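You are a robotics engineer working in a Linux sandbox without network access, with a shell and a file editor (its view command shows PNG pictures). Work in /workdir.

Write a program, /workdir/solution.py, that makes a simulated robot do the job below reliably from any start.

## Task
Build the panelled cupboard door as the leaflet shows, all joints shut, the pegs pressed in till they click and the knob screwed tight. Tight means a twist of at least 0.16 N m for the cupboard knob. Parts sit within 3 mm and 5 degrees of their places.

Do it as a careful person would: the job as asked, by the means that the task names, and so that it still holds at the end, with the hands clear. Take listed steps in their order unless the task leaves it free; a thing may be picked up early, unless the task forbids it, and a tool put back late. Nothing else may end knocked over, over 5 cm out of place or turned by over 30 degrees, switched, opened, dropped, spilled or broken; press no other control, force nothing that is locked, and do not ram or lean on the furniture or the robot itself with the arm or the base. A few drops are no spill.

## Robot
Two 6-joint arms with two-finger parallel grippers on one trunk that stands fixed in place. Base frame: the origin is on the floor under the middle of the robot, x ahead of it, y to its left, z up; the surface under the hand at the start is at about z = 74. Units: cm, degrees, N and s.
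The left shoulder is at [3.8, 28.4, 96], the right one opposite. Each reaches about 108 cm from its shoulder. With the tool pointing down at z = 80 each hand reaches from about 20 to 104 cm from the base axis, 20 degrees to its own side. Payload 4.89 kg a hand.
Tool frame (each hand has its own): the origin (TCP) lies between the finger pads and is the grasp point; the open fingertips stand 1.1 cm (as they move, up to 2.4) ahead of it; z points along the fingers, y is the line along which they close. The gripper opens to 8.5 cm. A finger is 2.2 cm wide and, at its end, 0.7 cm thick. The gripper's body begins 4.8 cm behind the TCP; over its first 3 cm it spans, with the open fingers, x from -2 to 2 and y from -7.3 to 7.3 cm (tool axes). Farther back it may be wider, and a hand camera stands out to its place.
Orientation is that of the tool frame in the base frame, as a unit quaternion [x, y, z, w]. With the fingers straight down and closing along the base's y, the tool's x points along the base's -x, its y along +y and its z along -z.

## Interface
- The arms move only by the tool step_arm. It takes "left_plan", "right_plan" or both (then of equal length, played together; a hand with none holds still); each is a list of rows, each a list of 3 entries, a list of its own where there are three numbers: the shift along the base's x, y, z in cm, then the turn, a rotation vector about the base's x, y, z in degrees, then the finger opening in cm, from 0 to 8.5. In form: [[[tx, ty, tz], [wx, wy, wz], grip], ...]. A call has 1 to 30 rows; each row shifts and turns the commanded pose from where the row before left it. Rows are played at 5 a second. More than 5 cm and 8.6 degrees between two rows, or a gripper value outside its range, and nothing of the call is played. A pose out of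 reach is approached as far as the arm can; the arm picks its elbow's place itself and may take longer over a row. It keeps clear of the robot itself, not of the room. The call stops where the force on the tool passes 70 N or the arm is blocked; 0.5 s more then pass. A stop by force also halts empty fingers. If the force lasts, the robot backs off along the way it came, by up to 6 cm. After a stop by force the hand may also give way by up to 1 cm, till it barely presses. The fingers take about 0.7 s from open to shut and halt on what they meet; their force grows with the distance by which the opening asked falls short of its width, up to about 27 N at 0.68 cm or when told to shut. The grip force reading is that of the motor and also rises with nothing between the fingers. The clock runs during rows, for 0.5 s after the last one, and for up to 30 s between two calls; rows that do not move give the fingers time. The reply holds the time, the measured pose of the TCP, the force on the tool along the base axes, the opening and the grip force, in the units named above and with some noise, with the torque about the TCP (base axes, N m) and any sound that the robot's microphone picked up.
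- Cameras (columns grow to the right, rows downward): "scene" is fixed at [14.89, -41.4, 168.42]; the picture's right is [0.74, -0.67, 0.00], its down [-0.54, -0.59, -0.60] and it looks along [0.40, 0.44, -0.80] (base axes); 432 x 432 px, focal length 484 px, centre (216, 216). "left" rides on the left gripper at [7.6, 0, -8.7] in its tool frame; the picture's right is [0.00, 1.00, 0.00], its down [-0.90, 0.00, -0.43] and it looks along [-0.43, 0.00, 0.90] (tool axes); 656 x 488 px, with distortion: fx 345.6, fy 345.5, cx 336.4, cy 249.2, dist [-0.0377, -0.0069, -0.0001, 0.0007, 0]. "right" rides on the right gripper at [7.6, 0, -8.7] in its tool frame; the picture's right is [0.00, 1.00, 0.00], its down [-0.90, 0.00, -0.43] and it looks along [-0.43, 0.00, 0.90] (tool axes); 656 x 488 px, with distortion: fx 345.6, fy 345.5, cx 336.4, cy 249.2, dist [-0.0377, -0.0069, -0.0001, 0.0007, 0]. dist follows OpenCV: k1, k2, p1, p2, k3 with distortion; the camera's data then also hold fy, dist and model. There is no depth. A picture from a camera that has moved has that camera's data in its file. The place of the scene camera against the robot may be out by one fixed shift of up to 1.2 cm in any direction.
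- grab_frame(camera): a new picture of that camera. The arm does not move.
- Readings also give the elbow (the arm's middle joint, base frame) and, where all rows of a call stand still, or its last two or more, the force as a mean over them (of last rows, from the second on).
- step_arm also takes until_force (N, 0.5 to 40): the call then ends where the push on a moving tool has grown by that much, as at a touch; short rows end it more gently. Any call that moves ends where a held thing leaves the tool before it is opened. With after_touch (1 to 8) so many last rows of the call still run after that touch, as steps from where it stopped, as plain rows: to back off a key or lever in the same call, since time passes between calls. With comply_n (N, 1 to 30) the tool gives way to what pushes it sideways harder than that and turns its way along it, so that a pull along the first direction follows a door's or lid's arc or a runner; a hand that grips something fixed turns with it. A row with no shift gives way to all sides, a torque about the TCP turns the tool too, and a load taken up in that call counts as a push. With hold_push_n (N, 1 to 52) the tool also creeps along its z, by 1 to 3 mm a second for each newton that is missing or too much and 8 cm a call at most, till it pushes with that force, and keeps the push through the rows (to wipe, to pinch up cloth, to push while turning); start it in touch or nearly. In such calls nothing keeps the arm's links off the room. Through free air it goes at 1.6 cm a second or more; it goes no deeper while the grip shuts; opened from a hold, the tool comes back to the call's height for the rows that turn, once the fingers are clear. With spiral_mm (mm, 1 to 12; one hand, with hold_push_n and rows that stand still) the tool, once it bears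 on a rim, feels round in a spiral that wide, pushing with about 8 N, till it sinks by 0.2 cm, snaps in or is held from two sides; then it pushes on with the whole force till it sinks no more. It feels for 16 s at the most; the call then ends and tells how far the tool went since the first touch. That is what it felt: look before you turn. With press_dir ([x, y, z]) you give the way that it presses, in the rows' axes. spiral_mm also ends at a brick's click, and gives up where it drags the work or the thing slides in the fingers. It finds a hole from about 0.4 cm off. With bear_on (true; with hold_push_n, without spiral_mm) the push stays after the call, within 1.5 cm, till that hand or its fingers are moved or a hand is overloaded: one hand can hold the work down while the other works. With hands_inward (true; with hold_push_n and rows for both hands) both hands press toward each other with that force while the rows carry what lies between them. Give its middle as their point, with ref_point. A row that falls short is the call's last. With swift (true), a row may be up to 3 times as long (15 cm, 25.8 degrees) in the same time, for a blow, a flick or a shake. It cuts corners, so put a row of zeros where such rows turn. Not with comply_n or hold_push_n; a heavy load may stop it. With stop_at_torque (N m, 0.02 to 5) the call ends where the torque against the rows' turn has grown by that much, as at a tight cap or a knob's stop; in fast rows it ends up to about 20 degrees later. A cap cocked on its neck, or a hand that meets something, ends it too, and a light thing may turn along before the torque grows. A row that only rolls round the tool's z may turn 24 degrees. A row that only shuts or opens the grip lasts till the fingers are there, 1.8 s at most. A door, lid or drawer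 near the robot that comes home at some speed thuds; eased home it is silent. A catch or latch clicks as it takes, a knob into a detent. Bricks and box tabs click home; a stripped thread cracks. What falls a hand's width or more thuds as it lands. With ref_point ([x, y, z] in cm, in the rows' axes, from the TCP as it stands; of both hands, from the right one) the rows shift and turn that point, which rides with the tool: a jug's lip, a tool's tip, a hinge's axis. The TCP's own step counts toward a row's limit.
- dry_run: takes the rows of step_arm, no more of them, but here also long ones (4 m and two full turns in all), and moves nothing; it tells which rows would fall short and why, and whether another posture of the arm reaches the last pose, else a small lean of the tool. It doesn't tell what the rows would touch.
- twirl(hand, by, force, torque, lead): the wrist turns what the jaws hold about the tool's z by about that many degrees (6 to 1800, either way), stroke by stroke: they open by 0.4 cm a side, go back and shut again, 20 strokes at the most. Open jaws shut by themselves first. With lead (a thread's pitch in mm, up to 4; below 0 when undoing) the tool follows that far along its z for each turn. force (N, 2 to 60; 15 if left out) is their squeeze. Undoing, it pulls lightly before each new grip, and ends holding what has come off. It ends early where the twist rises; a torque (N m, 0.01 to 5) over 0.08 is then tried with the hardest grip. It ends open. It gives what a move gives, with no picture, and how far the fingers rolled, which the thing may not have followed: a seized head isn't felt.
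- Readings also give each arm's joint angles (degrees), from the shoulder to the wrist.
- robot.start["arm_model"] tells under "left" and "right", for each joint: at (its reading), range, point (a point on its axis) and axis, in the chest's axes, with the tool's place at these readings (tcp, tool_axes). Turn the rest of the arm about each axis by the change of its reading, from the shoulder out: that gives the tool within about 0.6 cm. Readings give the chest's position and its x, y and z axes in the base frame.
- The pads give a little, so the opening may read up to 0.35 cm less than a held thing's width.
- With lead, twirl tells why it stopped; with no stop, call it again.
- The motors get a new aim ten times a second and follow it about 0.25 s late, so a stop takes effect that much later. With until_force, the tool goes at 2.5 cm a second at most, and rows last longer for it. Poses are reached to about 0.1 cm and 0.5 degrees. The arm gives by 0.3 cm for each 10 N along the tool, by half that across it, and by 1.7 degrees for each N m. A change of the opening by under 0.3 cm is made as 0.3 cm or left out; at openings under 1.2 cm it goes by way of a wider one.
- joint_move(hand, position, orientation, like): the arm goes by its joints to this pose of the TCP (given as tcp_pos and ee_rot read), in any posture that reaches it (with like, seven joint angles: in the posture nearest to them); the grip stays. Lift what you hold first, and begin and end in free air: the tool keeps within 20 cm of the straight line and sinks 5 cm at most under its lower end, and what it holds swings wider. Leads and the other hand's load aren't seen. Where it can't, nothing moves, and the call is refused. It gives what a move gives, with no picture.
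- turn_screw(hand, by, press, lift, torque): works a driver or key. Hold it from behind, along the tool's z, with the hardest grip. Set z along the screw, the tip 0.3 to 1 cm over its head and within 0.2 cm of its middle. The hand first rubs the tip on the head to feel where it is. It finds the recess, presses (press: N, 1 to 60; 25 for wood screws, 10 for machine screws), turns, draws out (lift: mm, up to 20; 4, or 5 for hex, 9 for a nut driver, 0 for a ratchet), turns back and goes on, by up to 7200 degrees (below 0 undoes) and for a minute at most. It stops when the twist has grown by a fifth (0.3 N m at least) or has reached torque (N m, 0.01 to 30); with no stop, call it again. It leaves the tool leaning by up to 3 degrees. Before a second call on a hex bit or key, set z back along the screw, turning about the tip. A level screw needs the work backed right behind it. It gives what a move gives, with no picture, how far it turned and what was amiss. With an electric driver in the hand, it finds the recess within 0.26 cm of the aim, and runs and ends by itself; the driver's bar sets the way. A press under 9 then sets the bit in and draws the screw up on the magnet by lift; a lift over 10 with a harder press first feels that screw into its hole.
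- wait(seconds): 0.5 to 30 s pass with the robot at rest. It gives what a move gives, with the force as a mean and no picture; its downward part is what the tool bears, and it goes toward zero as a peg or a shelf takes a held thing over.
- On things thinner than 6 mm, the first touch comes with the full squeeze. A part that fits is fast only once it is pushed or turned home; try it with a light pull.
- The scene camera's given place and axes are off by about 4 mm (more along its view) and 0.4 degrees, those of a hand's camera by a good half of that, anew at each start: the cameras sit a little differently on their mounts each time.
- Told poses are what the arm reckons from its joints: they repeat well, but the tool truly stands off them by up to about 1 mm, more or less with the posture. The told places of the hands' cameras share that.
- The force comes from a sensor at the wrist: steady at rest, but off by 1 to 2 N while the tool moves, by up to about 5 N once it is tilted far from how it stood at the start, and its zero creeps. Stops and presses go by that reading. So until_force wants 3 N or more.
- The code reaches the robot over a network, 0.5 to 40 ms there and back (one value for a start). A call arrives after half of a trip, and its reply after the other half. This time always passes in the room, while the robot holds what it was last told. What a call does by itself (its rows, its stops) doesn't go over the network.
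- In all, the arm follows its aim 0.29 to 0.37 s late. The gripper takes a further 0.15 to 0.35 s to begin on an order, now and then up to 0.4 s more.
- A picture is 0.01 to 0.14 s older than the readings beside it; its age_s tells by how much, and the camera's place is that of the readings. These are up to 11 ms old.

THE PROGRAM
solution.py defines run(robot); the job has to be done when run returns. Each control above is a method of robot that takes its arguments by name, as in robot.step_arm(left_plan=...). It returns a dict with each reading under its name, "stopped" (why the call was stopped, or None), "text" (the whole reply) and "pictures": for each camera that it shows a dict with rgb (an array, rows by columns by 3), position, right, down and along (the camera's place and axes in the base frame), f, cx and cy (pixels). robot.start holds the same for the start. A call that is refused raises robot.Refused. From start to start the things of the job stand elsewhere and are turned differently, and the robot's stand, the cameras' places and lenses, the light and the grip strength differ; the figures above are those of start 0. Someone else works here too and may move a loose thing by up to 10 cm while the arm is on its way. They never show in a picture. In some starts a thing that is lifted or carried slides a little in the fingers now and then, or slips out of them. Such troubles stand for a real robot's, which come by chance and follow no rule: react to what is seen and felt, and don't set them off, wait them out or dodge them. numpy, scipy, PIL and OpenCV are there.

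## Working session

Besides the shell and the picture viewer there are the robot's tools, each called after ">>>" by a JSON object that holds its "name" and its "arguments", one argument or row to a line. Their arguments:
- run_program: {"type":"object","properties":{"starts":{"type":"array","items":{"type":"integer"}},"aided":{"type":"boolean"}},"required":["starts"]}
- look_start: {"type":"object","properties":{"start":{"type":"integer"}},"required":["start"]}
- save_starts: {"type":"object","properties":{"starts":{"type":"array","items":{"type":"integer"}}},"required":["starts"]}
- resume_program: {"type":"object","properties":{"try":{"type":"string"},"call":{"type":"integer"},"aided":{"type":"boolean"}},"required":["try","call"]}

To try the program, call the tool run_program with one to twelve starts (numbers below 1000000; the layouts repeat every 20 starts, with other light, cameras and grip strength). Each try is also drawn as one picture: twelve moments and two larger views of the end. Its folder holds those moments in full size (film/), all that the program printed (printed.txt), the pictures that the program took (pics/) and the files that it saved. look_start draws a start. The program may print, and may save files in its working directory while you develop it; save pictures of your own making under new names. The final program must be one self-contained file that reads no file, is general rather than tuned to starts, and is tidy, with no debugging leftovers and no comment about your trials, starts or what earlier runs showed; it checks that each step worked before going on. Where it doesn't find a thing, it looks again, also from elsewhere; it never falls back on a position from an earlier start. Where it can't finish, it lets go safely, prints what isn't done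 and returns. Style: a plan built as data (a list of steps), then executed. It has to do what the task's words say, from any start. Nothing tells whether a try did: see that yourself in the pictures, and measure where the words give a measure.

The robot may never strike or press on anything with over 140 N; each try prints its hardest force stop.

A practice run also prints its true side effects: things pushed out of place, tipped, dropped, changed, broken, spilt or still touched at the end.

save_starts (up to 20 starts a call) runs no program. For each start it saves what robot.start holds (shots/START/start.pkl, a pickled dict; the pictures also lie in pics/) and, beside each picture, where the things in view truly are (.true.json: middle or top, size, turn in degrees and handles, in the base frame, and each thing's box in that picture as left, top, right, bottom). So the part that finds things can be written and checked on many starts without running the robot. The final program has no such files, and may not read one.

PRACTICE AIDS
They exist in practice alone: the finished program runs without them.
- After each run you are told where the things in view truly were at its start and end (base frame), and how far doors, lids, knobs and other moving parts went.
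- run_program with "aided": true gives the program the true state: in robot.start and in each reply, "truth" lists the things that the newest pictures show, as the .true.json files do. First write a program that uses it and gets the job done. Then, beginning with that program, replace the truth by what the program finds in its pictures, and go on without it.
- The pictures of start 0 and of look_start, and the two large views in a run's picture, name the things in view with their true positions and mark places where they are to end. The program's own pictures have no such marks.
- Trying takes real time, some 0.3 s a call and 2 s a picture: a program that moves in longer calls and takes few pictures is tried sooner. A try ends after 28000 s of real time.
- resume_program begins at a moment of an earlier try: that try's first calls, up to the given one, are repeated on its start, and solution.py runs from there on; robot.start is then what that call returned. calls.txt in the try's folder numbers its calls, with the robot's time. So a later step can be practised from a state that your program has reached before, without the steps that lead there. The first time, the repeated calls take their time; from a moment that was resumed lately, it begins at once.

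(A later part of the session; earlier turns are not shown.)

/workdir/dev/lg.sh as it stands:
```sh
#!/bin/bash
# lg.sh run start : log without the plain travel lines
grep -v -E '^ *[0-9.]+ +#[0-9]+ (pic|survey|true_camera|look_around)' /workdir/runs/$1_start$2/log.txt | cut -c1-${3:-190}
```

>>> {"name": "run_program", "arguments": {
  "starts": [24,25,26,27,28,29,30,31,33,34,37,39],
  "aided": true
}}

```text
start 24: the program ran to its end; ended at 1181 s after 592 calls; force stops 0; side effects: none; picture: runs/019_start24/film.png
truly, at the start (base frame, cm): hinge stile middle [77.8, 9.7, 75.3], turned -91.0 degrees; knob stile middle [71.5, -27.9, 75.9], turned 10.0 degrees; end rail middle [62.5, 15.1, 75.3], turned 71.0 degrees; dark middle rail middle [70.4, 30.6, 75.3], turned 4.0 degrees; end rail middle [59.8, 53.5, 75.3], turned -122.0 degrees; raised panel middle [82.0, 47.5, 75.3], turned -97.0 degrees; raised panel middle [64.4, -1.9, 75.3], turned 78.0 degrees; joint peg middle [68.6, -12.4, 76.9], turned -86.0 degrees; joint peg middle [68.9, -16.0, 76.9], turned -86.0 degrees; joint peg middle [69.2, -19.5, 76.9], turned -86.0 degrees; joint peg middle [72.2, -12.1, 76.9], turned -86.0 degrees; joint peg middle [72.5, -15.7, 76.9], turned -86.0 degrees; joint peg middle [72.7, -19.3, 76.9], turned -86.0 degrees; cupboard knob middle [53.6, -17.3, 75.6], turned 33.0 degrees; joint peg block middle [70.7, -15.8, 75.0], turned -86.0 degrees; door leaflet middle [94.5, 12.3, 87.3], turned -89.0 degrees
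truly, at the end (base frame, cm): hinge stile middle [79.3, 9.1, 75.3], turned -90.0 degrees; knob stile middle [62.8, 9.4, 75.9], turned 90.0 degrees; end rail middle [71.1, 21.8, 75.3], turned 89.0 degrees; dark middle rail middle [71.1, 9.3, 75.3], turned 89.0 degrees; end rail middle [71.1, -3.2, 75.3], turned -91.0 degrees; raised panel middle [71.2, 3.0, 75.3], turned -90.0 degrees; raised panel middle [71.2, 15.4, 75.3], turned 90.0 degrees; joint peg middle [78.6, 9.1, 76.5], turned -46.0 degrees; joint peg middle [63.5, 21.9, 76.5], turned -102.0 degrees; joint peg middle [63.5, 9.4, 76.5], turned -59.0 degrees; joint peg middle [78.6, 21.6, 76.5], turned -46.0 degrees; joint peg middle [78.6, -3.4, 76.5], turned -76.0 degrees; joint peg middle [63.6, -3.1, 76.5], turned -60.0 degrees; cupboard knob middle [62.7, 3.1, 78.3], turned 53.0 degrees
left rail: the fingers shut to 0.0 cm, which is not the end rail
knob stile: the knob stile stops 1.7 cm short of its place
door square: the knob stile is not seen where it lay
door square: the knob stile is not seen where it lay
door square: the knob stile is not seen where it lay
door square: the knob stile is not seen where it lay
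door square: the knob stile is not seen where it lay
Not done: door square

start 25: the program ran to its end; ended at 956 s after 439 calls; force stops 0; side effects: none; picture: runs/019_start25/film.png
truly, at the start (base frame, cm): hinge stile middle [69.4, -3.0, 75.3], turned -90.0 degrees; knob stile middle [62.3, -44.6, 75.9], turned -174.0 degrees; end rail middle [50.8, 10.2, 75.3], turned 52.0 degrees; dark middle rail middle [55.9, 30.0, 75.3], turned -89.0 degrees; end rail middle [49.7, 38.8, 75.3], turned 74.0 degrees; raised panel middle [54.9, -8.6, 75.3], turned 57.0 degrees; raised panel middle [47.0, -27.6, 75.3], turned 166.0 degrees; joint peg middle [57.3, -29.4, 76.9], turned -55.0 degrees; joint peg middle [59.4, -32.3, 76.9], turned -55.0 degrees; joint peg middle [61.4, -35.3, 76.9], turned -55.0 degrees; joint peg middle [60.3, -27.3, 76.9], turned -55.0 degrees; joint peg middle [62.4, -30.3, 76.9], turned -55.0 degrees; joint peg middle [64.4, -33.2, 76.9], turned -55.0 degrees; cupboard knob middle [75.6, -28.5, 75.6], turned -130.0 degrees; joint peg block middle [60.9, -31.3, 75.0], turned -55.0 degrees; door leaflet middle [83.9, -3.0, 87.3], turned -90.0 degrees
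truly, at the end (base frame, cm): hinge stile middle [69.5, -3.1, 75.3], turned -90.0 degrees; knob stile middle [53.1, -3.0, 75.9], turned 90.0 degrees; end rail middle [61.3, 9.5, 75.3], turned 90.0 degrees; dark middle rail middle [61.3, -3.0, 75.3], turned -90.0 degrees; end rail middle [61.3, -15.5, 75.3], turned -90.0 degrees; raised panel middle [61.4, -9.2, 75.3], turned 90.0 degrees; raised panel middle [61.3, 3.3, 75.3], turned 90.0 degrees; joint peg middle [68.8, -15.6, 76.5], turned -15.0 degrees; joint peg middle [53.8, 9.5, 76.5], turned 0.0 degrees; joint peg middle [53.8, -15.5, 76.5], turned -30.0 degrees; cupboard knob middle [52.9, -9.2, 78.3], turned -178.0 degrees; joint peg block middle [60.9, -31.3, 75.0], turned -55.0 degrees
The door is built.

start 26: the program ran to its end; ended at 1013 s after 462 calls; force stops 0; side effects: none; picture: runs/019_start26/film.png
truly, at the start (base frame, cm): hinge stile middle [78.4, 8.8, 75.3], turned -92.0 degrees; knob stile middle [70.0, -26.2, 75.9], turned -176.0 degrees; end rail middle [63.0, 24.7, 75.3], turned 171.0 degrees; dark middle rail middle [54.0, 28.8, 75.3], turned -176.0 degrees; end rail middle [58.5, 53.5, 75.3], turned -62.0 degrees; raised panel middle [83.8, 45.9, 75.3], turned 49.0 degrees; raised panel middle [56.7, -1.2, 75.3], turned 149.0 degrees; joint peg middle [73.4, -11.2, 76.9], turned -92.0 degrees; joint peg middle [73.3, -14.8, 76.9], turned -92.0 degrees; joint peg middle [73.2, -18.4, 76.9], turned -92.0 degrees; joint peg middle [77.0, -11.3, 76.9], turned -92.0 degrees; joint peg middle [76.9, -14.9, 76.9], turned -92.0 degrees; joint peg middle [76.8, -18.5, 76.9], turned -92.0 degrees; cupboard knob middle [64.5, 12.5, 75.6], turned -179.0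 degrees; joint peg block middle [75.1, -14.9, 75.0], turned -92.0 degrees
truly, at the end (base frame, cm): hinge stile middle [79.5, 8.9, 75.3], turned -90.0 degrees; knob stile middle [63.1, 9.0, 75.9], turned 90.0 degrees; end rail middle [71.3, 21.5, 75.3], turned 90.0 degrees; dark middle rail middle [71.3, 9.0, 75.3], turned -90.0 degrees; end rail middle [71.3, -3.5, 75.3], turned -90.0 degrees; raised panel middle [71.4, 2.7, 75.3], turned 90.0 degrees; raised panel middle [71.3, 15.1, 75.3], turned 90.0 degrees; joint peg middle [78.8, 8.9, 76.5], turned -45.0 degrees; joint peg middle [63.8, 21.5, 76.5], turned -105.0 degrees; joint peg middle [63.8, 9.0, 76.5], turned -75.0 degrees; joint peg middle [78.8, 21.4, 76.5], turned -90.0 degrees; joint peg middle [78.8, -3.6, 76.5], turned -76.0 degrees; joint peg middle [63.8, -3.5, 76.5], turned -90.0 degrees; cupboard knob middle [62.9, 2.7, 78.3], turned 177.0 degrees
The door is built.

start 27: the program ran to its end; ended at 966 s after 422 calls; force stops 0; side effects: none; picture: runs/019_start27/film.png
truly, at the start (base frame, cm): hinge stile middle [82.1, 4.8, 75.3], turned -92.0 degrees; knob stile middle [71.3, -42.8, 75.9], turned -176.0 degrees; end rail middle [73.9, 36.5, 75.3], turned -83.0 degrees; dark middle rail middle [65.9, 26.6, 75.3], turned 68.0 degrees; end rail middle [67.3, 9.1, 75.3], turned 51.0 degrees; raised panel middle [93.9, 40.4, 75.3], turned 175.0 degrees; raised panel middle [66.0, -27.9, 75.3], turned -15.0 degrees; joint peg middle [79.3, -16.3, 76.9], turned -84.0 degrees; joint peg middle [79.7, -19.9, 76.9], turned -84.0 degrees; joint peg middle [80.1, -23.5, 76.9], turned -84.0 degrees; joint peg middle [82.9, -16.0, 76.9], turned -84.0 degrees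; joint peg middle [83.3, -19.5, 76.9], turned -84.0 degrees; joint peg middle [83.6, -23.1, 76.9], turned -84.0 degrees; cupboard knob middle [71.2, -2.4, 75.6], turned 166.0 degrees
truly, at the end (base frame, cm): hinge stile middle [84.5, 4.6, 75.3], turned -90.0 degrees; knob stile middle [68.1, 4.5, 75.9], turned 90.0 degrees; end rail middle [76.3, -8.0, 75.3], turned -90.0 degrees; dark middle rail middle [76.3, 4.5, 75.3], turned 90.0 degrees; end rail middle [76.3, 17.0, 75.3], turned 90.0 degrees; raised panel middle [76.4, -1.7, 75.3], turned 90.0 degrees; raised panel middle [76.3, 10.8, 75.3], turned -90.0 degrees; joint peg middle [83.8, 4.6, 76.5], turned -120.0 degrees; joint peg middle [68.8, 17.0, 76.5], turned -120.0 degrees; joint peg middle [68.8, 4.5, 76.5], turned -60.0 degrees; joint peg middle [83.8, 17.1, 76.5], turned -165.0 degrees; joint peg middle [83.8, -7.9, 76.5], turned -77.0 degrees; joint peg middle [68.8, -8.0, 76.5], turned -75.0 degrees; cupboard knob middle [67.9, -1.7, 78.3], turned -179.0 degrees
The door is built.

start 28: the program ran to its end; ended at 909 s after 524 calls; force stops 0; side effects: none; picture: runs/019_start28/film.png
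truly, at the start (base frame, cm): hinge stile middle [58.6, 3.3, 75.3], turned -178.0 degrees; knob stile middle [59.6, -42.1, 75.9], turned 175.0 degrees; end rail middle [55.0, 17.6, 75.3], turned -143.0 degrees; dark middle rail middle [55.1, 30.7, 75.3], turned 85.0 degrees; end rail middle [58.8, 45.9, 75.3], turned 116.0 degrees; raised panel middle [82.2, 35.0, 75.3], turned -45.0 degrees; raised panel middle [54.0, -28.6, 75.3], turned 88.0 degrees; joint peg middle [71.9, -22.4, 76.9], turned -115.0 degrees; joint peg middle [70.4, -25.7, 76.9], turned -115.0 degrees; joint peg middle [68.9, -29.0, 76.9], turned -115.0 degrees; joint peg middle [75.2, -23.9, 76.9], turned -115.0 degrees; joint peg middle [73.7, -27.2, 76.9], turned -115.0 degrees; joint peg middle [72.2, -30.5, 76.9], turned -115.0 degrees; cupboard knob middle [49.8, -11.0, 75.6], turned -148.0 degrees; joint peg block middle [72.0, -26.4, 75.0], turned -115.0 degrees; door leaflet middle [88.9, 2.0, 87.3], turned -90.0 degrees
truly, at the end (base frame, cm): hinge stile middle [74.4, 1.7, 75.3], turned -90.0 degrees; knob stile middle [58.0, 2.2, 75.9], turned 90.0 degrees; end rail middle [66.3, 14.5, 75.3], turned 88.0 degrees; dark middle rail middle [66.2, 1.9, 75.3], turned 88.0 degrees; end rail middle [66.1, -10.5, 75.3], turned -92.0 degrees; raised panel middle [66.3, -4.4, 75.3], turned -91.0 degrees; raised panel middle [66.3, 8.1, 75.3], turned 89.0 degrees; joint peg middle [73.8, 14.2, 76.5], turned -60.0 degrees; joint peg middle [73.7, -10.8, 76.5], turned -75.0 degrees; joint peg middle [58.7, 2.2, 76.5], turned -90.0 degrees; joint peg middle [73.7, 1.7, 76.5], turned -120.0 degrees; joint peg middle [58.7, 14.7, 76.5], turned -120.0 degrees; joint peg middle [58.6, -10.3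, 76.5], turned -105.0 degrees; cupboard knob middle [50.8, -0.7, 75.4], turned 78.0 degrees; joint peg block middle [72.0, -26.4, 75.0], turned -115.0 degrees
right panel: the fingers shut to 0.0 cm, which is not the knob
knob tight: the grip shut on nothing
knob tight: the jaws are shut, and hold nothing
knob tight: the jaws are shut, and hold nothing
knob tight: the jaws are shut, and hold nothing
knob tight: the jaws are shut, and hold nothing
Not done: knob tight, door square

start 29: the program ran to its end; ended at 921 s after 416 calls; force stops 0; side effects: none; picture: runs/019_start29/film.png
truly, at the start (base frame, cm): hinge stile middle [83.9, 6.4, 75.3], turned -90.0 degrees; knob stile middle [82.5, -34.9, 75.9], turned -166.0 degrees; end rail middle [64.8, 16.0, 75.3], turned 95.0 degrees; dark middle rail middle [67.4, 27.0, 75.3], turned 101.0 degrees; end rail middle [64.1, 36.6, 75.3], turned -92.0 degrees; raised panel middle [83.2, 40.5, 75.3], turned -56.0 degrees; raised panel middle [63.0, -7.1, 75.3], turned 74.0 degrees; joint peg middle [75.3, -13.3, 76.9], turned -91.0 degrees; joint peg middle [75.2, -16.9, 76.9], turned -91.0 degrees; joint peg middle [75.2, -20.5, 76.9], turned -91.0 degrees; joint peg middle [78.9, -13.4, 76.9], turned -91.0 degrees; joint peg middle [78.8, -17.0, 76.9], turned -91.0 degrees; joint peg middle [78.8, -20.6, 76.9], turned -91.0 degrees; cupboard knob middle [74.4, -4.3, 75.6], turned 1.0 degrees; joint peg block middle [77.0, -16.9, 75.0], turned -91.0 degrees
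truly, at the end (base frame, cm): hinge stile middle [84.4, 6.9, 75.3], turned -90.0 degrees; knob stile middle [67.9, 6.8, 75.9], turned 91.0 degrees; end rail middle [76.0, 19.4, 75.3], turned 90.0 degrees; dark middle rail middle [76.2, 6.9, 75.3], turned 90.0 degrees; end rail middle [76.3, -5.6, 75.3], turned -90.0 degrees; raised panel middle [76.3, 0.7, 75.3], turned -90.0 degrees; raised panel middle [76.2, 13.1, 75.3], turned 90.0 degrees; joint peg middle [83.7, 6.9, 76.5], turned -46.0 degrees; joint peg middle [83.6, 19.4, 76.5], turned -57.0 degrees; joint peg middle [83.8, -5.6, 76.5], turned -74.0 degrees; joint peg middle [68.8, -5.6, 76.5], turned -74.0 degrees
The door is built.

start 30: the program ran to its end; ended at 974 s after 459 calls; force stops 0; side effects: none; picture: runs/019_start30/film.png
truly, at the start (base frame, cm): hinge stile middle [61.1, 10.3, 75.3], turned 176.0 degrees; knob stile middle [67.1, -36.4, 75.9], turned -176.0 degrees; end rail middle [55.9, 20.5, 75.3], turned 89.0 degrees; dark middle rail middle [59.4, 47.2, 75.3], turned 92.0 degrees; end rail middle [62.2, 35.6, 75.3], turned -126.0 degrees; raised panel middle [84.8, 32.6, 75.3], turned 43.0 degrees; raised panel middle [67.1, -3.8, 75.3], turned -17.0 degrees; joint peg middle [64.3, -21.7, 76.9], turned -100.0 degrees; joint peg middle [63.7, -25.2, 76.9], turned -100.0 degrees; joint peg middle [63.1, -28.8, 76.9], turned -100.0 degrees; joint peg middle [67.9, -22.3, 76.9], turned -100.0 degrees; joint peg middle [67.2, -25.9, 76.9], turned -100.0 degrees; joint peg middle [66.6, -29.4, 76.9], turned -100.0 degrees; cupboard knob middle [53.2, -22.9, 75.6], turned -11.0 degrees; joint peg block middle [65.5, -25.6, 75.0], turned -100.0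 degrees; door leaflet middle [89.0, 0.6, 87.3], turned -93.0 degrees
truly, at the end (base frame, cm): hinge stile middle [74.5, 2.1, 75.3], turned -90.0 degrees; knob stile middle [58.1, 2.1, 75.9], turned 90.0 degrees; end rail middle [66.3, 14.6, 75.3], turned 90.0 degrees; dark middle rail middle [66.3, 2.1, 75.3], turned 90.0 degrees; end rail middle [66.3, -10.4, 75.3], turned -90.0 degrees; raised panel middle [66.2, -4.2, 75.3], turned 90.0 degrees; raised panel middle [66.3, 8.4, 75.3], turned 90.0 degrees; joint peg middle [73.8, 2.1, 76.5], turned -120.0 degrees; joint peg middle [58.8, 14.6, 76.5], turned -120.0 degrees; joint peg middle [58.8, 2.1, 76.5], turned -75.0 degrees; joint peg middle [73.8, 14.6, 76.5], turned -60.0 degrees; joint peg middle [73.8, -10.4, 76.5], turned -75.0 degrees; joint peg middle [58.8, -10.4, 76.5], turned -90.0 degrees; cupboard knob middle [57.9, -4.1, 78.3], turned 19.0 degrees; joint peg block middle [65.5, -25.6, 75.0], turned -100.0 degrees
door square: the knob stile is not seen where it lay
The door is built.

start 31: the program ran to its end; ended at 900 s after 413 calls; force stops 0; side effects: none; picture: runs/019_start31/film.png
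truly, at the start (base frame, cm): hinge stile middle [73.3, -8.2, 75.3], turned -94.0 degrees; knob stile middle [61.1, -47.3, 75.9], turned 176.0 degrees; end rail middle [52.6, 18.0, 75.3], turned 101.0 degrees; dark middle rail middle [51.9, 31.2, 75.3], turned -70.0 degrees; end rail middle [51.9, 4.4, 75.3], turned 56.0 degrees; raised panel middle [74.0, 24.6, 75.3], turned 49.0 degrees; raised panel middle [53.2, -36.3, 75.3], turned -86.0 degrees; joint peg middle [66.1, -32.5, 76.9], turned -84.0 degrees; joint peg middle [66.5, -36.1, 76.9], turned -84.0 degrees; joint peg middle [66.8, -39.7, 76.9], turned -84.0 degrees; joint peg middle [69.7, -32.2, 76.9], turned -84.0 degrees; joint peg middle [70.0, -35.7, 76.9], turned -84.0 degrees; joint peg middle [70.4, -39.3, 76.9], turned -84.0 degrees; cupboard knob middle [65.5, -10.3, 75.6], turned 18.0 degrees; joint peg block middle [68.2, -35.9, 75.0], turned -84.0 degrees
truly, at the end (base frame, cm): hinge stile middle [74.5, -8.4, 75.3], turned -90.0 degrees; knob stile middle [58.1, -8.4, 75.9], turned 90.0 degrees; end rail middle [66.3, -20.9, 75.3], turned -90.0 degrees; dark middle rail middle [66.3, -8.4, 75.3], turned -90.0 degrees; end rail middle [66.3, 4.1, 75.3], turned 90.0 degrees; raised panel middle [66.3, -14.6, 75.3], turned 90.0 degrees; raised panel middle [66.3, -2.0, 75.3], turned -90.0 degrees; joint peg middle [73.8, -8.4, 76.5], turned -16.0 degrees; joint peg middle [58.8, -8.4, 76.5], turned -61.0 degrees; joint peg middle [73.8, -20.9, 76.5], turned -88.0 degrees; joint peg middle [58.8, -20.9, 76.5], turned -60.0 degrees; cupboard knob middle [57.9, -14.7, 78.3], turned 23.0 degrees; joint peg block middle [68.2, -35.9, 75.0], turned -84.0 degrees
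The door is built.

start 33: the program ran to its end; ended at 1070 s after 547 calls; force stops 0; side effects: none; picture: runs/019_start33/film.png
truly, at the start (base frame, cm): hinge stile middle [79.0, -5.4, 75.3], turned -88.0 degrees; knob stile middle [85.0, -43.7, 75.9], turned 169.0 degrees; end rail middle [67.3, 27.3, 75.3], turned -46.0 degrees; dark middle rail middle [69.1, 8.5, 75.3], turned -180.0 degrees; end rail middle [52.5, 29.0, 75.3], turned 11.0 degrees; raised panel middle [84.7, 32.0, 75.3], turned 140.0 degrees; raised panel middle [56.7, -26.0, 75.3], turned -85.0 degrees; joint peg middle [75.9, -27.4, 76.9], turned -94.0 degrees; joint peg middle [75.6, -31.0, 76.9], turned -94.0 degrees; joint peg middle [75.4, -34.6, 76.9], turned -94.0 degrees; joint peg middle [79.5, -27.6, 76.9], turned -94.0 degrees; joint peg middle [79.2, -31.2, 76.9], turned -94.0 degrees; joint peg middle [79.0, -34.8, 76.9], turned -94.0 degrees; cupboard knob middle [59.2, -12.7, 75.6], turned 164.0 degrees; joint peg block middle [77.4, -31.1, 75.0], turned -94.0 degrees
truly, at the end (base frame, cm): hinge stile middle [79.5, -5.5, 75.3], turned -90.0 degrees; knob stile middle [63.1, -5.5, 75.9], turned 90.0 degrees; end rail middle [71.3, 7.0, 75.3], turned 90.0 degrees; dark middle rail middle [71.3, -5.5, 75.3], turned -90.0 degrees; end rail middle [71.3, -18.0, 75.3], turned -90.0 degrees; raised panel middle [71.2, -11.8, 75.3], turned 90.0 degrees; raised panel middle [71.4, 0.7, 75.3], turned -89.0 degrees; joint peg middle [78.8, 7.0, 76.5], turned -60.0 degrees; joint peg middle [63.8, 7.0, 76.5], turned -120.0 degrees; joint peg middle [63.8, -5.5, 76.5], turned -75.0 degrees; joint peg middle [78.8, -5.5, 76.5], turned -135.0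 degrees; joint peg middle [78.8, -18.0, 76.5], turned -77.0 degrees; joint peg middle [63.8, -18.0, 76.5], turned -75.0 degrees; cupboard knob middle [62.9, -11.8, 78.3], turned 165.0 degrees
knob stile: stopped in row 4 (right hand): the held thing left the tool; the commanded pose is now the measured one
The door is built.

start 34: the program ran to its end; ended at 990 s after 478 calls; force stops 0; side effects: none; picture: runs/019_start34/film.png
truly, at the start (base frame, cm): hinge stile middle [65.1, 4.3, 75.3], turned -1.0 degrees; knob stile middle [82.6, -43.4, 75.9], turned -11.0 degrees; end rail middle [69.6, 12.2, 75.3], turned 88.0 degrees; dark middle rail middle [61.1, 24.2, 75.3], turned -90.0 degrees; end rail middle [72.0, 37.7, 75.3], turned -93.0 degrees; raised panel middle [78.3, 27.0, 75.3], turned 87.0 degrees; raised panel middle [61.3, -21.9, 75.3], turned 169.0 degrees; joint peg middle [76.3, -22.6, 76.9], turned -110.0 degrees; joint peg middle [75.0, -26.0, 76.9], turned -110.0 degrees; joint peg middle [73.8, -29.4, 76.9], turned -110.0 degrees; joint peg middle [79.6, -23.8, 76.9], turned -110.0 degrees; joint peg middle [78.4, -27.2, 76.9], turned -110.0 degrees; joint peg middle [77.2, -30.6, 76.9], turned -110.0 degrees; cupboard knob middle [75.3, -5.6, 75.6], turned -52.0 degrees; joint peg block middle [76.7, -26.6, 75.0], turned -110.0 degrees; door leaflet middle [93.9, -3.0, 87.3], turned -90.0 degrees
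truly, at the end (base frame, cm): hinge stile middle [79.5, -2.4, 75.3], turned -90.0 degrees; knob stile middle [63.1, -2.4, 75.9], turned 90.0 degrees; end rail middle [71.3, 10.1, 75.3], turned 90.0 degrees; dark middle rail middle [71.3, -2.4, 75.3], turned -90.0 degrees; end rail middle [71.3, -14.9, 75.3], turned -90.0 degrees; raised panel middle [71.3, 3.9, 75.3], turned 90.0 degrees; raised panel middle [71.4, -8.5, 75.3], turned 90.0 degrees; joint peg middle [78.8, 10.1, 76.5], turned -59.0 degrees; joint peg middle [78.8, -14.9, 76.5], turned -75.0 degrees; joint peg middle [63.8, -2.4, 76.5], turned -74.0 degrees; joint peg middle [78.8, -2.4, 76.5], turned -136.0 degrees; joint peg middle [63.8, 10.1, 76.5], turned -120.0 degrees; joint peg middle [63.8, -14.9, 76.5], turned -91.0 degrees; cupboard knob middle [62.9, -8.6, 78.3], turned -44.0 degrees
The door is built.

start 37: the program ran to its end; ended at 1038 s after 474 calls; force stops 0; side effects: none; picture: runs/019_start37/film.png
truly, at the start (base frame, cm): hinge stile middle [74.7, 0.4, 75.3], turned -87.0 degrees; knob stile middle [70.5, -39.1, 75.9], turned 13.0 degrees; end rail middle [58.8, 18.1, 75.3], turned -58.0 degrees; dark middle rail middle [63.1, 34.0, 75.3], turned -58.0 degrees; end rail middle [62.5, 47.8, 75.3], turned -110.0 degrees; raised panel middle [88.6, 37.6, 75.3], turned 12.0 degrees; raised panel middle [57.5, -12.1, 75.3], turned 61.0 degrees; joint peg middle [72.6, -21.4, 76.9], turned -108.0 degrees; joint peg middle [71.4, -24.8, 76.9], turned -108.0 degrees; joint peg middle [70.3, -28.2, 76.9], turned -108.0 degrees; joint peg middle [76.0, -22.5, 76.9], turned -108.0 degrees; joint peg middle [74.9, -25.9, 76.9], turned -108.0 degrees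; joint peg middle [73.7, -29.3, 76.9], turned -108.0 degrees; cupboard knob middle [63.0, -26.0, 75.6], turned -44.0 degrees; joint peg block middle [73.2, -25.3, 75.0], turned -108.0 degrees; door leaflet middle [93.9, 2.0, 87.3], turned -90.0 degrees
truly, at the end (base frame, cm): hinge stile middle [79.5, 0.0, 75.3], turned -90.0 degrees; knob stile middle [63.1, 0.1, 75.9], turned 90.0 degrees; end rail middle [71.3, 12.6, 75.3], turned 90.0 degrees; dark middle rail middle [71.3, 0.1, 75.3], turned -90.0 degrees; end rail middle [71.3, -12.4, 75.3], turned -90.0 degrees; raised panel middle [71.4, -6.2, 75.3], turned 90.0 degrees; raised panel middle [71.4, 6.3, 75.3], turned -90.0 degrees; joint peg middle [78.8, 12.5, 76.5], turned -60.0 degrees; joint peg middle [63.8, 12.6, 76.5], turned -120.0 degrees; joint peg middle [63.8, 0.1, 76.5], turned -74.0 degrees; joint peg middle [78.8, 0.0, 76.5], turned -134.0 degrees; joint peg middle [78.8, -12.5, 76.5], turned -74.0 degrees; joint peg middle [63.8, -12.4, 76.5], turned -89.0 degrees; cupboard knob middle [62.9, -6.2, 78.3], turned -17.0 degrees
The door is built.

start 39: the program ran to its end; ended at 1121 s after 516 calls; force stops 0; side effects: none; picture: runs/019_start39/film.png
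truly, at the start (base frame, cm): hinge stile middle [89.4, -8.0, 75.3], turned -90.0 degrees; knob stile middle [81.2, -49.8, 75.9], turned -167.0 degrees; end rail middle [81.4, -6.7, 75.3], turned -12.0 degrees; dark middle rail middle [68.0, -1.9, 75.3], turned -147.0 degrees; end rail middle [72.1, 33.9, 75.3], turned -97.0 degrees; raised panel middle [76.7, 17.2, 75.3], turned -36.0 degrees; raised panel middle [67.6, -24.7, 75.3], turned -5.0 degrees; joint peg middle [82.8, -30.9, 76.9], turned -116.0 degrees; joint peg middle [81.2, -34.1, 76.9], turned -116.0 degrees; joint peg middle [79.6, -37.4, 76.9], turned -116.0 degrees; joint peg middle [86.0, -32.5, 76.9], turned -116.0 degrees; joint peg middle [84.4, -35.7, 76.9], turned -116.0 degrees; joint peg middle [82.8, -39.0, 76.9], turned -116.0 degrees; cupboard knob middle [104.8, -35.6, 75.6], turned -167.0 degrees
truly, at the end (base frame, cm): hinge stile middle [89.5, -8.0, 75.3], turned -90.0 degrees; knob stile middle [73.1, -8.0, 75.9], turned 90.0 degrees; end rail middle [81.3, -20.4, 75.3], turned -90.0 degrees; dark middle rail middle [81.3, -8.0, 75.3], turned -90.0 degrees; end rail middle [81.3, 4.5, 75.3], turned 90.0 degrees; raised panel middle [81.3, -1.7, 75.3], turned -90.0 degrees; raised panel middle [81.3, -14.2, 75.3], turned 90.0 degrees; joint peg middle [88.8, 4.5, 76.5], turned -15.0 degrees; joint peg middle [88.8, -20.5, 76.5], turned -90.0 degrees; joint peg middle [73.8, -8.0, 76.5], turned -89.0 degrees; joint peg middle [88.8, -8.0, 76.5], turned -134.0 degrees; joint peg middle [73.8, 4.5, 76.5], turned -120.0 degrees; joint peg middle [73.8, -20.5, 76.5], turned -105.0 degrees; cupboard knob middle [72.9, -14.2, 78.3], turned 1.0 degrees
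right rail: stopped in row 4 (left hand): the held thing left the tool; the commanded pose is now the measured one
The door is built.
```

```bash
cd /workdir; for s in 24 29 30; do echo "== $s"; dev/lg.sh 019 $s 200 | awk '/STEP knob tight/{p=1} p' | grep -v -E "measure (panel|peg|end|dark|batten)" | cut -c8-175 | head -42; done
```

```text
== 24
STEP knob tight
  #477 screw_knob r p[62.71, 3.12, 81.09] y-116.2 l0.1 F[0.0, -0.1, -0.3] g4.45 {'by': 360, 'force': 20, 'torque': 0.25, 'lead': 1}  
  #478 screw_knob r p[62.71, 3.22, 81.12] y-116.2 l0.0 F[0.8, 0.7, -0.1] g2.96   
  #479 screw_knob r p[62.69, 3.19, 81.04] y-116.0 l-0.1 F[-0.4, -0.2, -0.2] g4.45 {'by': 360, 'force': 20, 'torque': 0.25, 'lead': 1}  
  #480 screw_knob r p[62.72, 3.21, 81.05] y-116.0 l0.3 F[-1.0, -0.1, 0.0] g2.96   
  #481 screw_knob r p[62.7, 3.25, 81.01] y-115.8 l-0.0 F[-0.4, -0.1, -0.2] g4.45 {'by': 360, 'force': 20, 'torque': 0.25, 'lead': 1}  
  #482 screw_knob r p[62.77, 3.21, 81.01] y-115.8 l-0.0 F[-0.6, -0.3, -0.4] g2.96   
  #483 screw_knob r p[62.73, 3.17, 80.93] y-115.9 l-0.1 F[0.0, 0.3, -0.2] g4.45 {'by': 360, 'force': 20, 'torque': 0.25, 'lead': 1}  
  #484 screw_knob r p[62.73, 3.17, 80.94] y-115.9 l0.1 F[0.1, -0.2, -0.2] g2.96   
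  #485 screw_knob r p[62.63, 3.16, 80.88] y-116.1 l-0.2 F[-0.7, 0.0, 0.0] g4.45 {'by': 360, 'force': 20, 'torque': 0.25, 'lead': 1}  
  #486 screw_knob r p[62.7, 3.23, 80.9] y-116.1 l-0.1 F[0.1, -0.2, 0.2] g2.96   
  #487 screw_knob r p[62.72, 3.19, 80.84] y21.7 l-0.2 F[-0.8, -0.1, 0.2] g4.45 {'by': 360, 'force': 20, 'torque': 0.25, 'lead': 1} the twist at the wrist rose to the to
  #488 let_go r p[62.72, 3.19, 80.84] y21.7 l-0.2 F[-0.6, -0.2, 0.2] g4.45   
  #489 let_go r p[62.72, 3.18, 87.34] y21.7 l-0.5 F[-0.4, 0.0, 0.1] g4.45   
STEP door square
  #490 inspect r p[71.5, 9.09, 95.01] y0.1 l0.0 F[-0.7, -0.2, 0.3] g8.52   
measure hinge stile [79.42, 9.08, 89.97] -> [79.33, 9.17, 90.08] q0.79 err [0.03, 0.07] 0.1 tilt 0
measure knob stile [62.99, 9.39, -90.1] -> [62.85, 9.36, -89.57] q0.79 err [0.05, -0.04] 0.4 tilt 0
door right [-0.13, -0.46, 0.06] ks[-0.07, 0.21, 0.35]
  #492 grasp r p[50.07, -51.92, 104.0] y0.1 l0.0 F[0.1, 0.4, -0.2] g8.52   
  #493 grasp l p[62.72, 12.91, 84.61] y-89.5 l0.2 F[0.9, 0.6, 0.0] g8.52   
measure knob stile [62.85, 9.36, -89.57] -> None q0.00 
PRINT door square: the knob stile is not seen where it lay
  #495 secure l p[62.74, 12.89, 86.01] y-89.5 l0.1 F[0.9, 0.4, -0.2] g8.52   
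measure hinge stile [79.33, 9.17, 90.08] -> [79.36, 9.05, 89.96] q0.85 err [0.06, -0.05] -0.0 tilt 0
measure knob stile [62.85, 9.36, -89.57] -> [62.79, 9.27, -89.76] q0.87 err [-0.01, -0.13] 0.2 tilt 0
  #513 inspect r p[71.46, 9.1, 94.98] y0.3 l-0.2 F[-0.9, -0.3, 0.2] g8.52   
measure hinge stile [79.36, 9.05, 89.96] -> [79.33, 9.14, 90.08] q0.78 err [0.03, 0.04] 0.1 tilt 0
measure knob stile [62.79, 9.27, -89.76] -> [62.84, 9.34, -89.6] q0.82 err [0.04, -0.06] 0.4 tilt 0
door right [-0.14, -0.48, 0.05] ks[-0.09, 0.22, 0.32]
STEP door square
measure hinge stile [79.33, 9.14, 90.08] -> [79.31, 9.16, 90.1] q0.78 err [0.01, 0.06] 0.1 tilt 0
measure knob stile [62.84, 9.34, -89.6] -> [62.84, 9.36, -89.59] q0.82 err [0.04, -0.04] 0.4 tilt 0
door right [-0.15, -0.46, 0.08] ks[-0.08, 0.23, 0.31]
  #516 grasp r p[50.06, -51.96, 104.04] y-0.1 l-0.1 F[-0.3, 0.0, -0.2] g8.52   
  #517 grasp l p[62.84, 12.93, 84.65] y-89.4 l-0.0 F[0.8, 1.1, 0.2] g8.52   
measure knob stile [62.84, 9.36, -89.59] -> None q0.00 
PRINT door square: the knob stile is not seen where it lay
  #519 secure l p[62.83, 12.92, 85.99] y-89.4 l-0.0 F[1.0, 0.3, -0.1] g8.52   
measure hinge stile [79.31, 9.16, 90.1] -> [79.34, 9.12, 89.99] q0.81 err [0.04, 0.02] -0.0 tilt 0
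measure knob stile [62.84, 9.36, -89.59] -> [62.76, 9.29, -89.72] q0.83 err [-0.04, -0.11] 0.3 tilt 0
  #537 inspect r p[71.42, 9.21, 94.99] y-0.3 l-0.1 F[-0.8, -0.1, -0.1] g8.52   
== 29
STEP knob tight
  #400 screw_knob r p[67.91, 0.7, 81.01] y-119.9 l0.4 F[0.0, 0.1, -0.6] g4.44 {'by': 360, 'force': 20, 'torque': 0.25, 'lead': 1}  
  #401 screw_knob r p[67.93, 0.7, 81.03] y-119.9 l-0.3 F[0.4, -0.7, 2.1] g2.96   
  #402 screw_knob r p[67.79, 0.72, 81.02] y-119.9 l0.1 F[0.3, 0.0, -0.4] g4.44 {'by': 360, 'force': 20, 'torque': 0.25, 'lead': 1}  
  #403 screw_knob r p[67.87, 0.7, 81.01] y-119.7 l-0.1 F[-0.7, -0.1, 2.4] g2.96   
  #404 screw_knob r p[67.83, 0.7, 80.99] y-119.3 l0.1 F[0.2, -0.2, -0.3] g4.44 {'by': 360, 'force': 20, 'torque': 0.25, 'lead': 1}  
  #405 screw_knob r p[67.88, 0.73, 81.0] y-119.3 l-0.1 F[0.6, 0.4, -0.4] g2.96   
  #406 screw_knob r p[67.77, 0.75, 80.98] y-119.3 l-0.0 F[0.1, 0.1, -0.3] g4.44 {'by': 360, 'force': 20, 'torque': 0.25, 'lead': 1}  
  #407 screw_knob r p[67.84, 0.65, 80.99] y-119.4 l-0.2 F[-0.1, 0.2, -0.6] g2.96   
  #408 screw_knob r p[67.86, 0.69, 80.93] y-119.1 l-0.2 F[0.3, 0.0, -0.1] g4.44 {'by': 360, 'force': 20, 'torque': 0.25, 'lead': 1}  
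  #409 screw_knob r p[67.88, 0.69, 80.94] y-119.1 l0.1 F[0.4, 0.0, -0.1] g2.96   
  #410 screw_knob r p[67.92, 0.66, 80.99] y19.6 l0.1 F[-0.1, 0.2, -0.6] g4.44 {'by': 360, 'force': 20, 'torque': 0.25, 'lead': 1} the twist at the wrist rose to the tor
  #411 let_go r p[67.92, 0.66, 80.99] y19.6 l0.1 F[-0.1, 0.1, -0.6] g4.44   
  #412 let_go r p[67.91, 0.65, 87.51] y19.6 l0.2 F[0.1, 0.0, -0.6] g4.44   
STEP door square
  #413 inspect r p[76.65, 6.99, 94.97] y-0.2 l-0.1 F[0.0, -0.1, -0.6] g8.48   
measure hinge stile [84.56, 6.93, 89.85] -> [84.37, 6.91, 90.35] q0.79 err [-0.03, 0.01] 0.4 tilt 0
measure knob stile [68.14, 6.93, -89.98] -> [67.9, 6.87, -89.38] q0.76 err [0.0, 0.07] -0.4 tilt 0
door right [-0.15, -0.05, 0.4] ks[-0.07, 0.06, 0.27]
  #415 secure r p[76.66, 6.98, 94.99] y-0.2 l-0.0 F[-0.1, -0.1, -0.9] g8.48   
  #416 run r p[49.97, -52.01, 103.94] y-0.2 l-0.0 F[0.2, 0.9, -0.5] g8.48   
PRINT The door is built.
== 30
STEP knob tight
  #408 screw_knob r p[57.82, -4.11, 81.07] y-119.7 l0.0 F[0.3, -0.1, 0.6] g4.43 {'by': 360, 'force': 20, 'torque': 0.25, 'lead': 1}  
  #409 screw_knob r p[57.86, -4.15, 81.07] y-119.7 l0.1 F[1.0, -0.7, 0.3] g2.94   
  #410 screw_knob r p[57.79, -4.16, 81.04] y-119.6 l0.1 F[0.7, -0.5, 0.8] g4.43 {'by': 360, 'force': 20, 'torque': 0.25, 'lead': 1}  
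  #411 screw_knob r p[57.89, -4.1, 81.06] y-119.6 l0.1 F[0.8, -1.1, 0.7] g2.94   
  #412 screw_knob r p[57.76, -4.15, 80.98] y-119.3 l0.4 F[1.0, -0.5, 0.3] g4.43 {'by': 360, 'force': 20, 'torque': 0.25, 'lead': 1}  
  #413 screw_knob r p[57.86, -4.13, 81.0] y-119.4 l-0.2 F[1.4, 0.1, 0.1] g2.94   
  #414 screw_knob r p[57.84, -4.16, 80.92] y-119.3 l0.3 F[0.9, -0.5, 0.3] g4.43 {'by': 360, 'force': 20, 'torque': 0.25, 'lead': 1}  
  #415 screw_knob r p[57.91, -4.11, 80.94] y-119.3 l-0.1 F[0.1, -2.0, 1.0] g2.94   
  #416 screw_knob r p[57.85, -4.09, 80.88] y-119.2 l0.3 F[0.8, -0.3, -0.1] g4.43 {'by': 360, 'force': 20, 'torque': 0.25, 'lead': 1}  
  #417 screw_knob r p[57.84, -4.08, 80.89] y-119.3 l-0.2 F[0.9, -0.2, 0.1] g2.94   
  #418 screw_knob r p[57.82, -4.05, 80.87] y16.2 l0.5 F[0.7, -0.4, 0.1] g4.43 {'by': 360, 'force': 20, 'torque': 0.25, 'lead': 1} the twist at the wrist rose to the tor
  #419 let_go r p[57.82, -4.05, 80.86] y16.2 l0.5 F[0.7, -0.1, -0.1] g4.43   
  #420 let_go r p[57.83, -4.06, 87.35] y16.2 l0.3 F[0.9, -0.5, -0.7] g4.43   
STEP door square
  #421 inspect r p[66.48, 1.96, 95.0] y0.3 l0.2 F[0.4, -0.3, -0.4] g8.53   
measure hinge stile [74.44, 2.05, 90.12] -> [74.29, 2.06, 90.18] q0.80 err [-0.01, 0.06] 0.2 tilt 0
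measure knob stile [58.06, 2.06, -89.95] -> [57.83, 2.13, -89.46] q0.70 err [-0.07, -0.07] 0.5 tilt 0
door right [-0.13, 0.1, 0.31] ks[-0.06, 0.12, 0.36]
  #423 grasp r p[57.94, -1.35, 84.75] y90.3 l0.0 F[0.7, -0.3, -0.6] g8.53   
measure knob stile [57.83, 2.13, -89.46] -> None q0.20 
PRINT door square: the knob stile is not seen where it lay
  #425 secure r p[57.93, -1.36, 85.98] y90.3 l0.0 F[0.6, 0.1, -0.7] g8.53   
measure hinge stile [74.29, 2.06, 90.18] -> [74.33, 2.04, 89.94] q0.94 err [0.03, 0.04] -0.1 tilt 0
measure knob stile [57.83, 2.13, -89.46] -> [57.78, 2.13, -89.58] q0.92 err [-0.12, -0.07] 0.4 tilt 0
  #443 inspect l p[66.35, 2.0, 95.01] y0.1 l-0.2 F[0.2, -0.6, -0.2] g8.53   
measure hinge stile [74.33, 2.04, 89.94] -> [74.41, 2.03, 90.0] q0.79 err [0.11, 0.03] -0.0 tilt 0
measure knob stile [57.78, 2.13, -89.58] -> [57.89, 2.19, -89.79] q0.82 err [-0.01, -0.01] 0.2 tilt 0
door left [-0.01, 0.06, 0.13] ks[-0.12, 0.16, 0.22]
STEP door square
measure hinge stile [74.41, 2.03, 90.0] -> [74.4, 2.02, 89.98] q0.79 err [0.1, 0.02] -0.0 tilt 0
measure knob stile [57.89, 2.19, -89.79] -> [57.87, 2.18, -89.79] q0.82 err [-0.03, -0.02] 0.2 tilt 0
door left [-0.02, 0.05, 0.12] ks[-0.12, 0.15, 0.23]
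  #446 grasp l p[57.87, 5.76, 84.73] y-90.0 l0.2 F[0.8, -0.8, 0.0] g8.53   
measure knob stile [57.87, 2.18, -89.79] -> [57.85, 2.0, -89.87] q0.64 err [-0.05, -0.2] 0.1 tilt 0
  #448 grasp l p[57.77, 5.6, 83.21] y-90.0 l0.1 F[0.1, -0.5, -0.1] g6.04   
  #449 grasp l p[57.89, 5.61, 78.06] y-90.0 l-0.2 F[0.1, -0.6, 0.0] g6.04 {'until_force': 6}  
  #450 grasp l p[57.89, 5.61, 78.13] y-89.8 l-0.2 F[0.3, -1.3, 0.1] g4.4   
grasped knob stile left -3.6 0 0 2 1.6
  #451 square_door l p[57.89, 5.61, 78.13] y-89.8 l-0.2 F[-0.8, -0.8, 0.4] g4.4 {'until_force': 12}  
  #452 square_door l p[58.15, 5.59, 78.15] y-90.0 l-0.2 F[-1.7, -0.7, 0.1] g4.4 {'until_force': 15} stopped in row 7 (left hand): FORCE 
  #453 square_door l p[58.15, 5.58, 78.15] y-90.0 l-0.2 F[-12.3, 4.4, 2.9] g4.4 {'hold_push_n': 15, 'press_dir': [np.float64(0.9999972989931756), np.float64(-0.00232422
```

```bash
cd /workdir; dev/lg.sh 019 28 200 | awk '/STEP knob set/{p=1} p' | cut -c8-175 > /tmp/x; head -22 /tmp/x; echo ...; grep -c until_force /tmp/x;  grep -B14 -A8 "STEP knob tight" /tmp/x | head -30; for s in 24 25 26 27 28 29 30 31 33 34 37 39; do echo $s $(dev/lg.sh 019 $s | grep -c -E "seat_knob.*until_force") $(dev/lg.sh 019 $s | grep -c -E "set_peg.*until_force") $(dev/lg.sh 019 $s | grep -c -E "square_door.*hold_push"); done
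```

```text
STEP knob set
  #408 grasp r p[51.28, -20.72, 84.31] y15.2 l0.1 F[-0.2, 0.1, -0.5] g8.5   
measure knob [51.28, -20.8, 0.0] -> [50.63, -21.1, 0.0] q0.41 err [-0.47, -0.6] -0.0 tilt 90
  #410 grasp r p[50.67, -21.1, 82.84] y15.2 l0.1 F[-0.9, -0.4, -0.1] g4.61   
  #411 grasp r p[50.65, -21.18, 77.87] y14.7 l-0.2 F[-1.2, -0.3, -0.3] g4.61 {'until_force': 6}  
  #412 grasp r p[50.64, -21.16, 77.87] y14.7 l-0.3 F[-0.1, -0.1, -0.2] g3.2   
grasped knob right 0 0 0 1.5 1.6
  #413 lift r p[50.64, -21.09, 84.3] y15.2 l-0.2 F[-0.3, 0.2, -1.2] g3.2   
  #414 seat_knob r p[57.91, -4.38, 85.43] y23.8 l0.4 F[0.0, -0.4, -0.7] g3.2   
measure knob stile [58.14, 1.79, -90.35] -> [58.14, 1.73, -90.34] q0.80 err [0.04, -0.07] -0.3 tilt 0
  #416 feel r p[57.89, -2.28, 81.5] y23.8 l-0.1 F[0.5, -0.9, -0.7] g3.2   
  #417 feel r p[57.89, -2.29, 81.52] y23.8 l-0.1 F[0.2, -1.1, -0.8] g3.2   
  #418 feel r p[57.93, -2.24, 81.53] y23.8 l-0.1 F[-0.4, -0.7, -0.3] g3.2   
  #419 feel r p[57.95, -2.25, 80.57] y23.8 l0.4 F[-0.7, 0.0, -0.2] g3.2 {'until_force': 4} stopped in row 13 (right hand): FORCE 
  #420 feel r p[57.94, -2.24, 81.53] y23.8 l0.4 F[0.0, -0.7, -0.4] g3.2   
  #421 seat_knob r p[57.95, -2.24, 82.99] y23.8 l0.4 F[-0.5, -0.2, -1.5] g3.2   
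  #422 seat_knob r p[57.91, -4.48, 82.14] y23.8 l-0.1 F[-0.6, 0.4, -1.0] g3.2   
  #423 seat_knob r p[57.89, -4.47, 82.03] y24.3 l-0.1 F[-0.3, 0.0, -0.6] g3.2   
  #424 seat_knob r p[57.86, -4.5, 82.08] y23.5 l0.2 F[0.0, -0.5, -1.2] g3.2   
  #425 seat_knob r p[57.91, -4.46, 81.5] y23.7 l0.4 F[-0.4, 0.0, 0.6] g3.2 {'until_force': 4} stopped in row 8 (right hand): FORCE 
  #426 seat_knob r p[57.92, -4.47, 82.1] y23.5 l-0.1 F[0.4, -0.4, -1.5] g3.2   
  #427 seat_knob r p[57.79, -4.55, 82.06] y24.2 l0.2 F[-0.5, -0.4, -1.3] g3.2   
...
5
  #422 seat_knob r p[57.91, -4.48, 82.14] y23.8 l-0.1 F[-0.6, 0.4, -1.0] g3.2   
  #423 seat_knob r p[57.89, -4.47, 82.03] y24.3 l-0.1 F[-0.3, 0.0, -0.6] g3.2   
  #424 seat_knob r p[57.86, -4.5, 82.08] y23.5 l0.2 F[0.0, -0.5, -1.2] g3.2   
  #425 seat_knob r p[57.91, -4.46, 81.5] y23.7 l0.4 F[-0.4, 0.0, 0.6] g3.2 {'until_force': 4} stopped in row 8 (right hand): FORCE 
  #426 seat_knob r p[57.92, -4.47, 82.1] y23.5 l-0.1 F[0.4, -0.4, -1.5] g3.2   
  #427 seat_knob r p[57.79, -4.55, 82.06] y24.2 l0.2 F[-0.5, -0.4, -1.3] g3.2   
  #428 seat_knob r p[57.8, -4.54, 82.06] y23.7 l-0.1 F[-0.6, 0.4, -1.2] g3.2   
  #429 seat_knob r p[57.8, -4.54, 81.57] y23.7 l-0.1 F[-0.1, 0.2, -0.3] g3.2 {'until_force': 4} stopped in row 8 (right hand): FORCE 
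  #430 seat_knob r p[57.78, -4.51, 82.1] y23.7 l-0.1 F[0.1, -0.2, -1.8] g3.2   
  #431 seat_knob r p[58.02, -4.45, 81.99] y24.2 l0.2 F[-0.4, -1.0, -0.6] g3.2   
  #432 seat_knob r p[58.0, -4.37, 82.12] y23.5 l-0.1 F[0.1, 0.0, -0.8] g3.2   
  #433 seat_knob r p[57.99, -4.37, 82.11] y23.7 l-0.1 F[0.1, 0.1, -0.9] g3.2   
  #434 seat_knob r p[58.06, -4.38, 81.41] y24.2 l0.4 F[0.2, -0.3, -0.4] g3.2 {'until_force': 4} stopped in row 11 (right hand): FORCE 
  #435 seat_knob r p[57.96, -4.57, 81.32] y-120.1 l0.4 F[-1.2, -3.7, 4.2] g3.2 {'hold_push_n': 5}  
STEP knob tight
  #436 screw_knob r p[58.0, -4.54, 81.0] y59.7 l0.4 F[-0.1, 0.1, -0.3] g0.0 {'by': 360, 'force': 20, 'torque': 0.25, 'lead': 1} the grip shut on nothing 
PRINT knob tight: the grip shut on nothing
  #437 let_go r p[58.0, -4.54, 81.0] y59.7 l0.4 F[0.0, 0.1, -0.5] g3.49   
  #438 let_go r p[57.99, -4.56, 87.6] y59.7 l0.4 F[-1.5, -0.1, -1.9] g3.49   
  #439 secure r p[57.99, -4.56, 87.58] y59.7 l0.4 F[-1.5, 0.0, -1.7] g3.49   
measure hinge stile [74.58, 1.66, 89.6] -> [74.58, 1.63, 89.75] q0.96 err [0.18, -0.07] -0.3 tilt 0
measure knob stile [58.14, 1.73, -90.34] -> [57.97, 2.12, -90.29] q0.85 err [-0.03, -0.08] -0.3 tilt 0
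measure peg block [72.04, -26.46, 65.14] -> [72.09, -26.6, 65.2] q0.88 err [0.09, -0.2] 0.2 tilt 0
  #457 inspect l p[66.67, 1.58, 95.05] y-0.1 l-0.2 F[-0.6, 0.4, 0.4] g8.53   
measure hinge stile [74.58, 1.63, 89.75] -> [74.48, 1.64, 89.98] q0.80 err [0.08, -0.06] -0.0 tilt 0
measure knob stile [57.97, 2.12, -90.29] -> [57.94, 2.11, -90.06] q0.82 err [-0.06, -0.09] -0.1 tilt 0
door left [-0.09, -0.28, -0.01] ks[-0.13, 0.46, -0.04]
STEP knob tight
  #459 screw_knob l p[66.68, 1.61, 95.06] y-0.1 l-0.2 F[-0.5, 0.6, 0.5] g0.0 {'by': 360, 'force': 20, 'torque': 0.25, 'lead': 1} the jaws are shut, and hold nothing 
PRINT knob tight: the jaws are shut, and hold nothing
24 2 6 0
25 3 6 2
26 2 6 1
27 1 6 1
28 3 6 0
29 2 6 0
30 1 6 1
31 1 6 1
33 18 6 1
34 1 6 2
37 2 6 3
39 1 6 2
```

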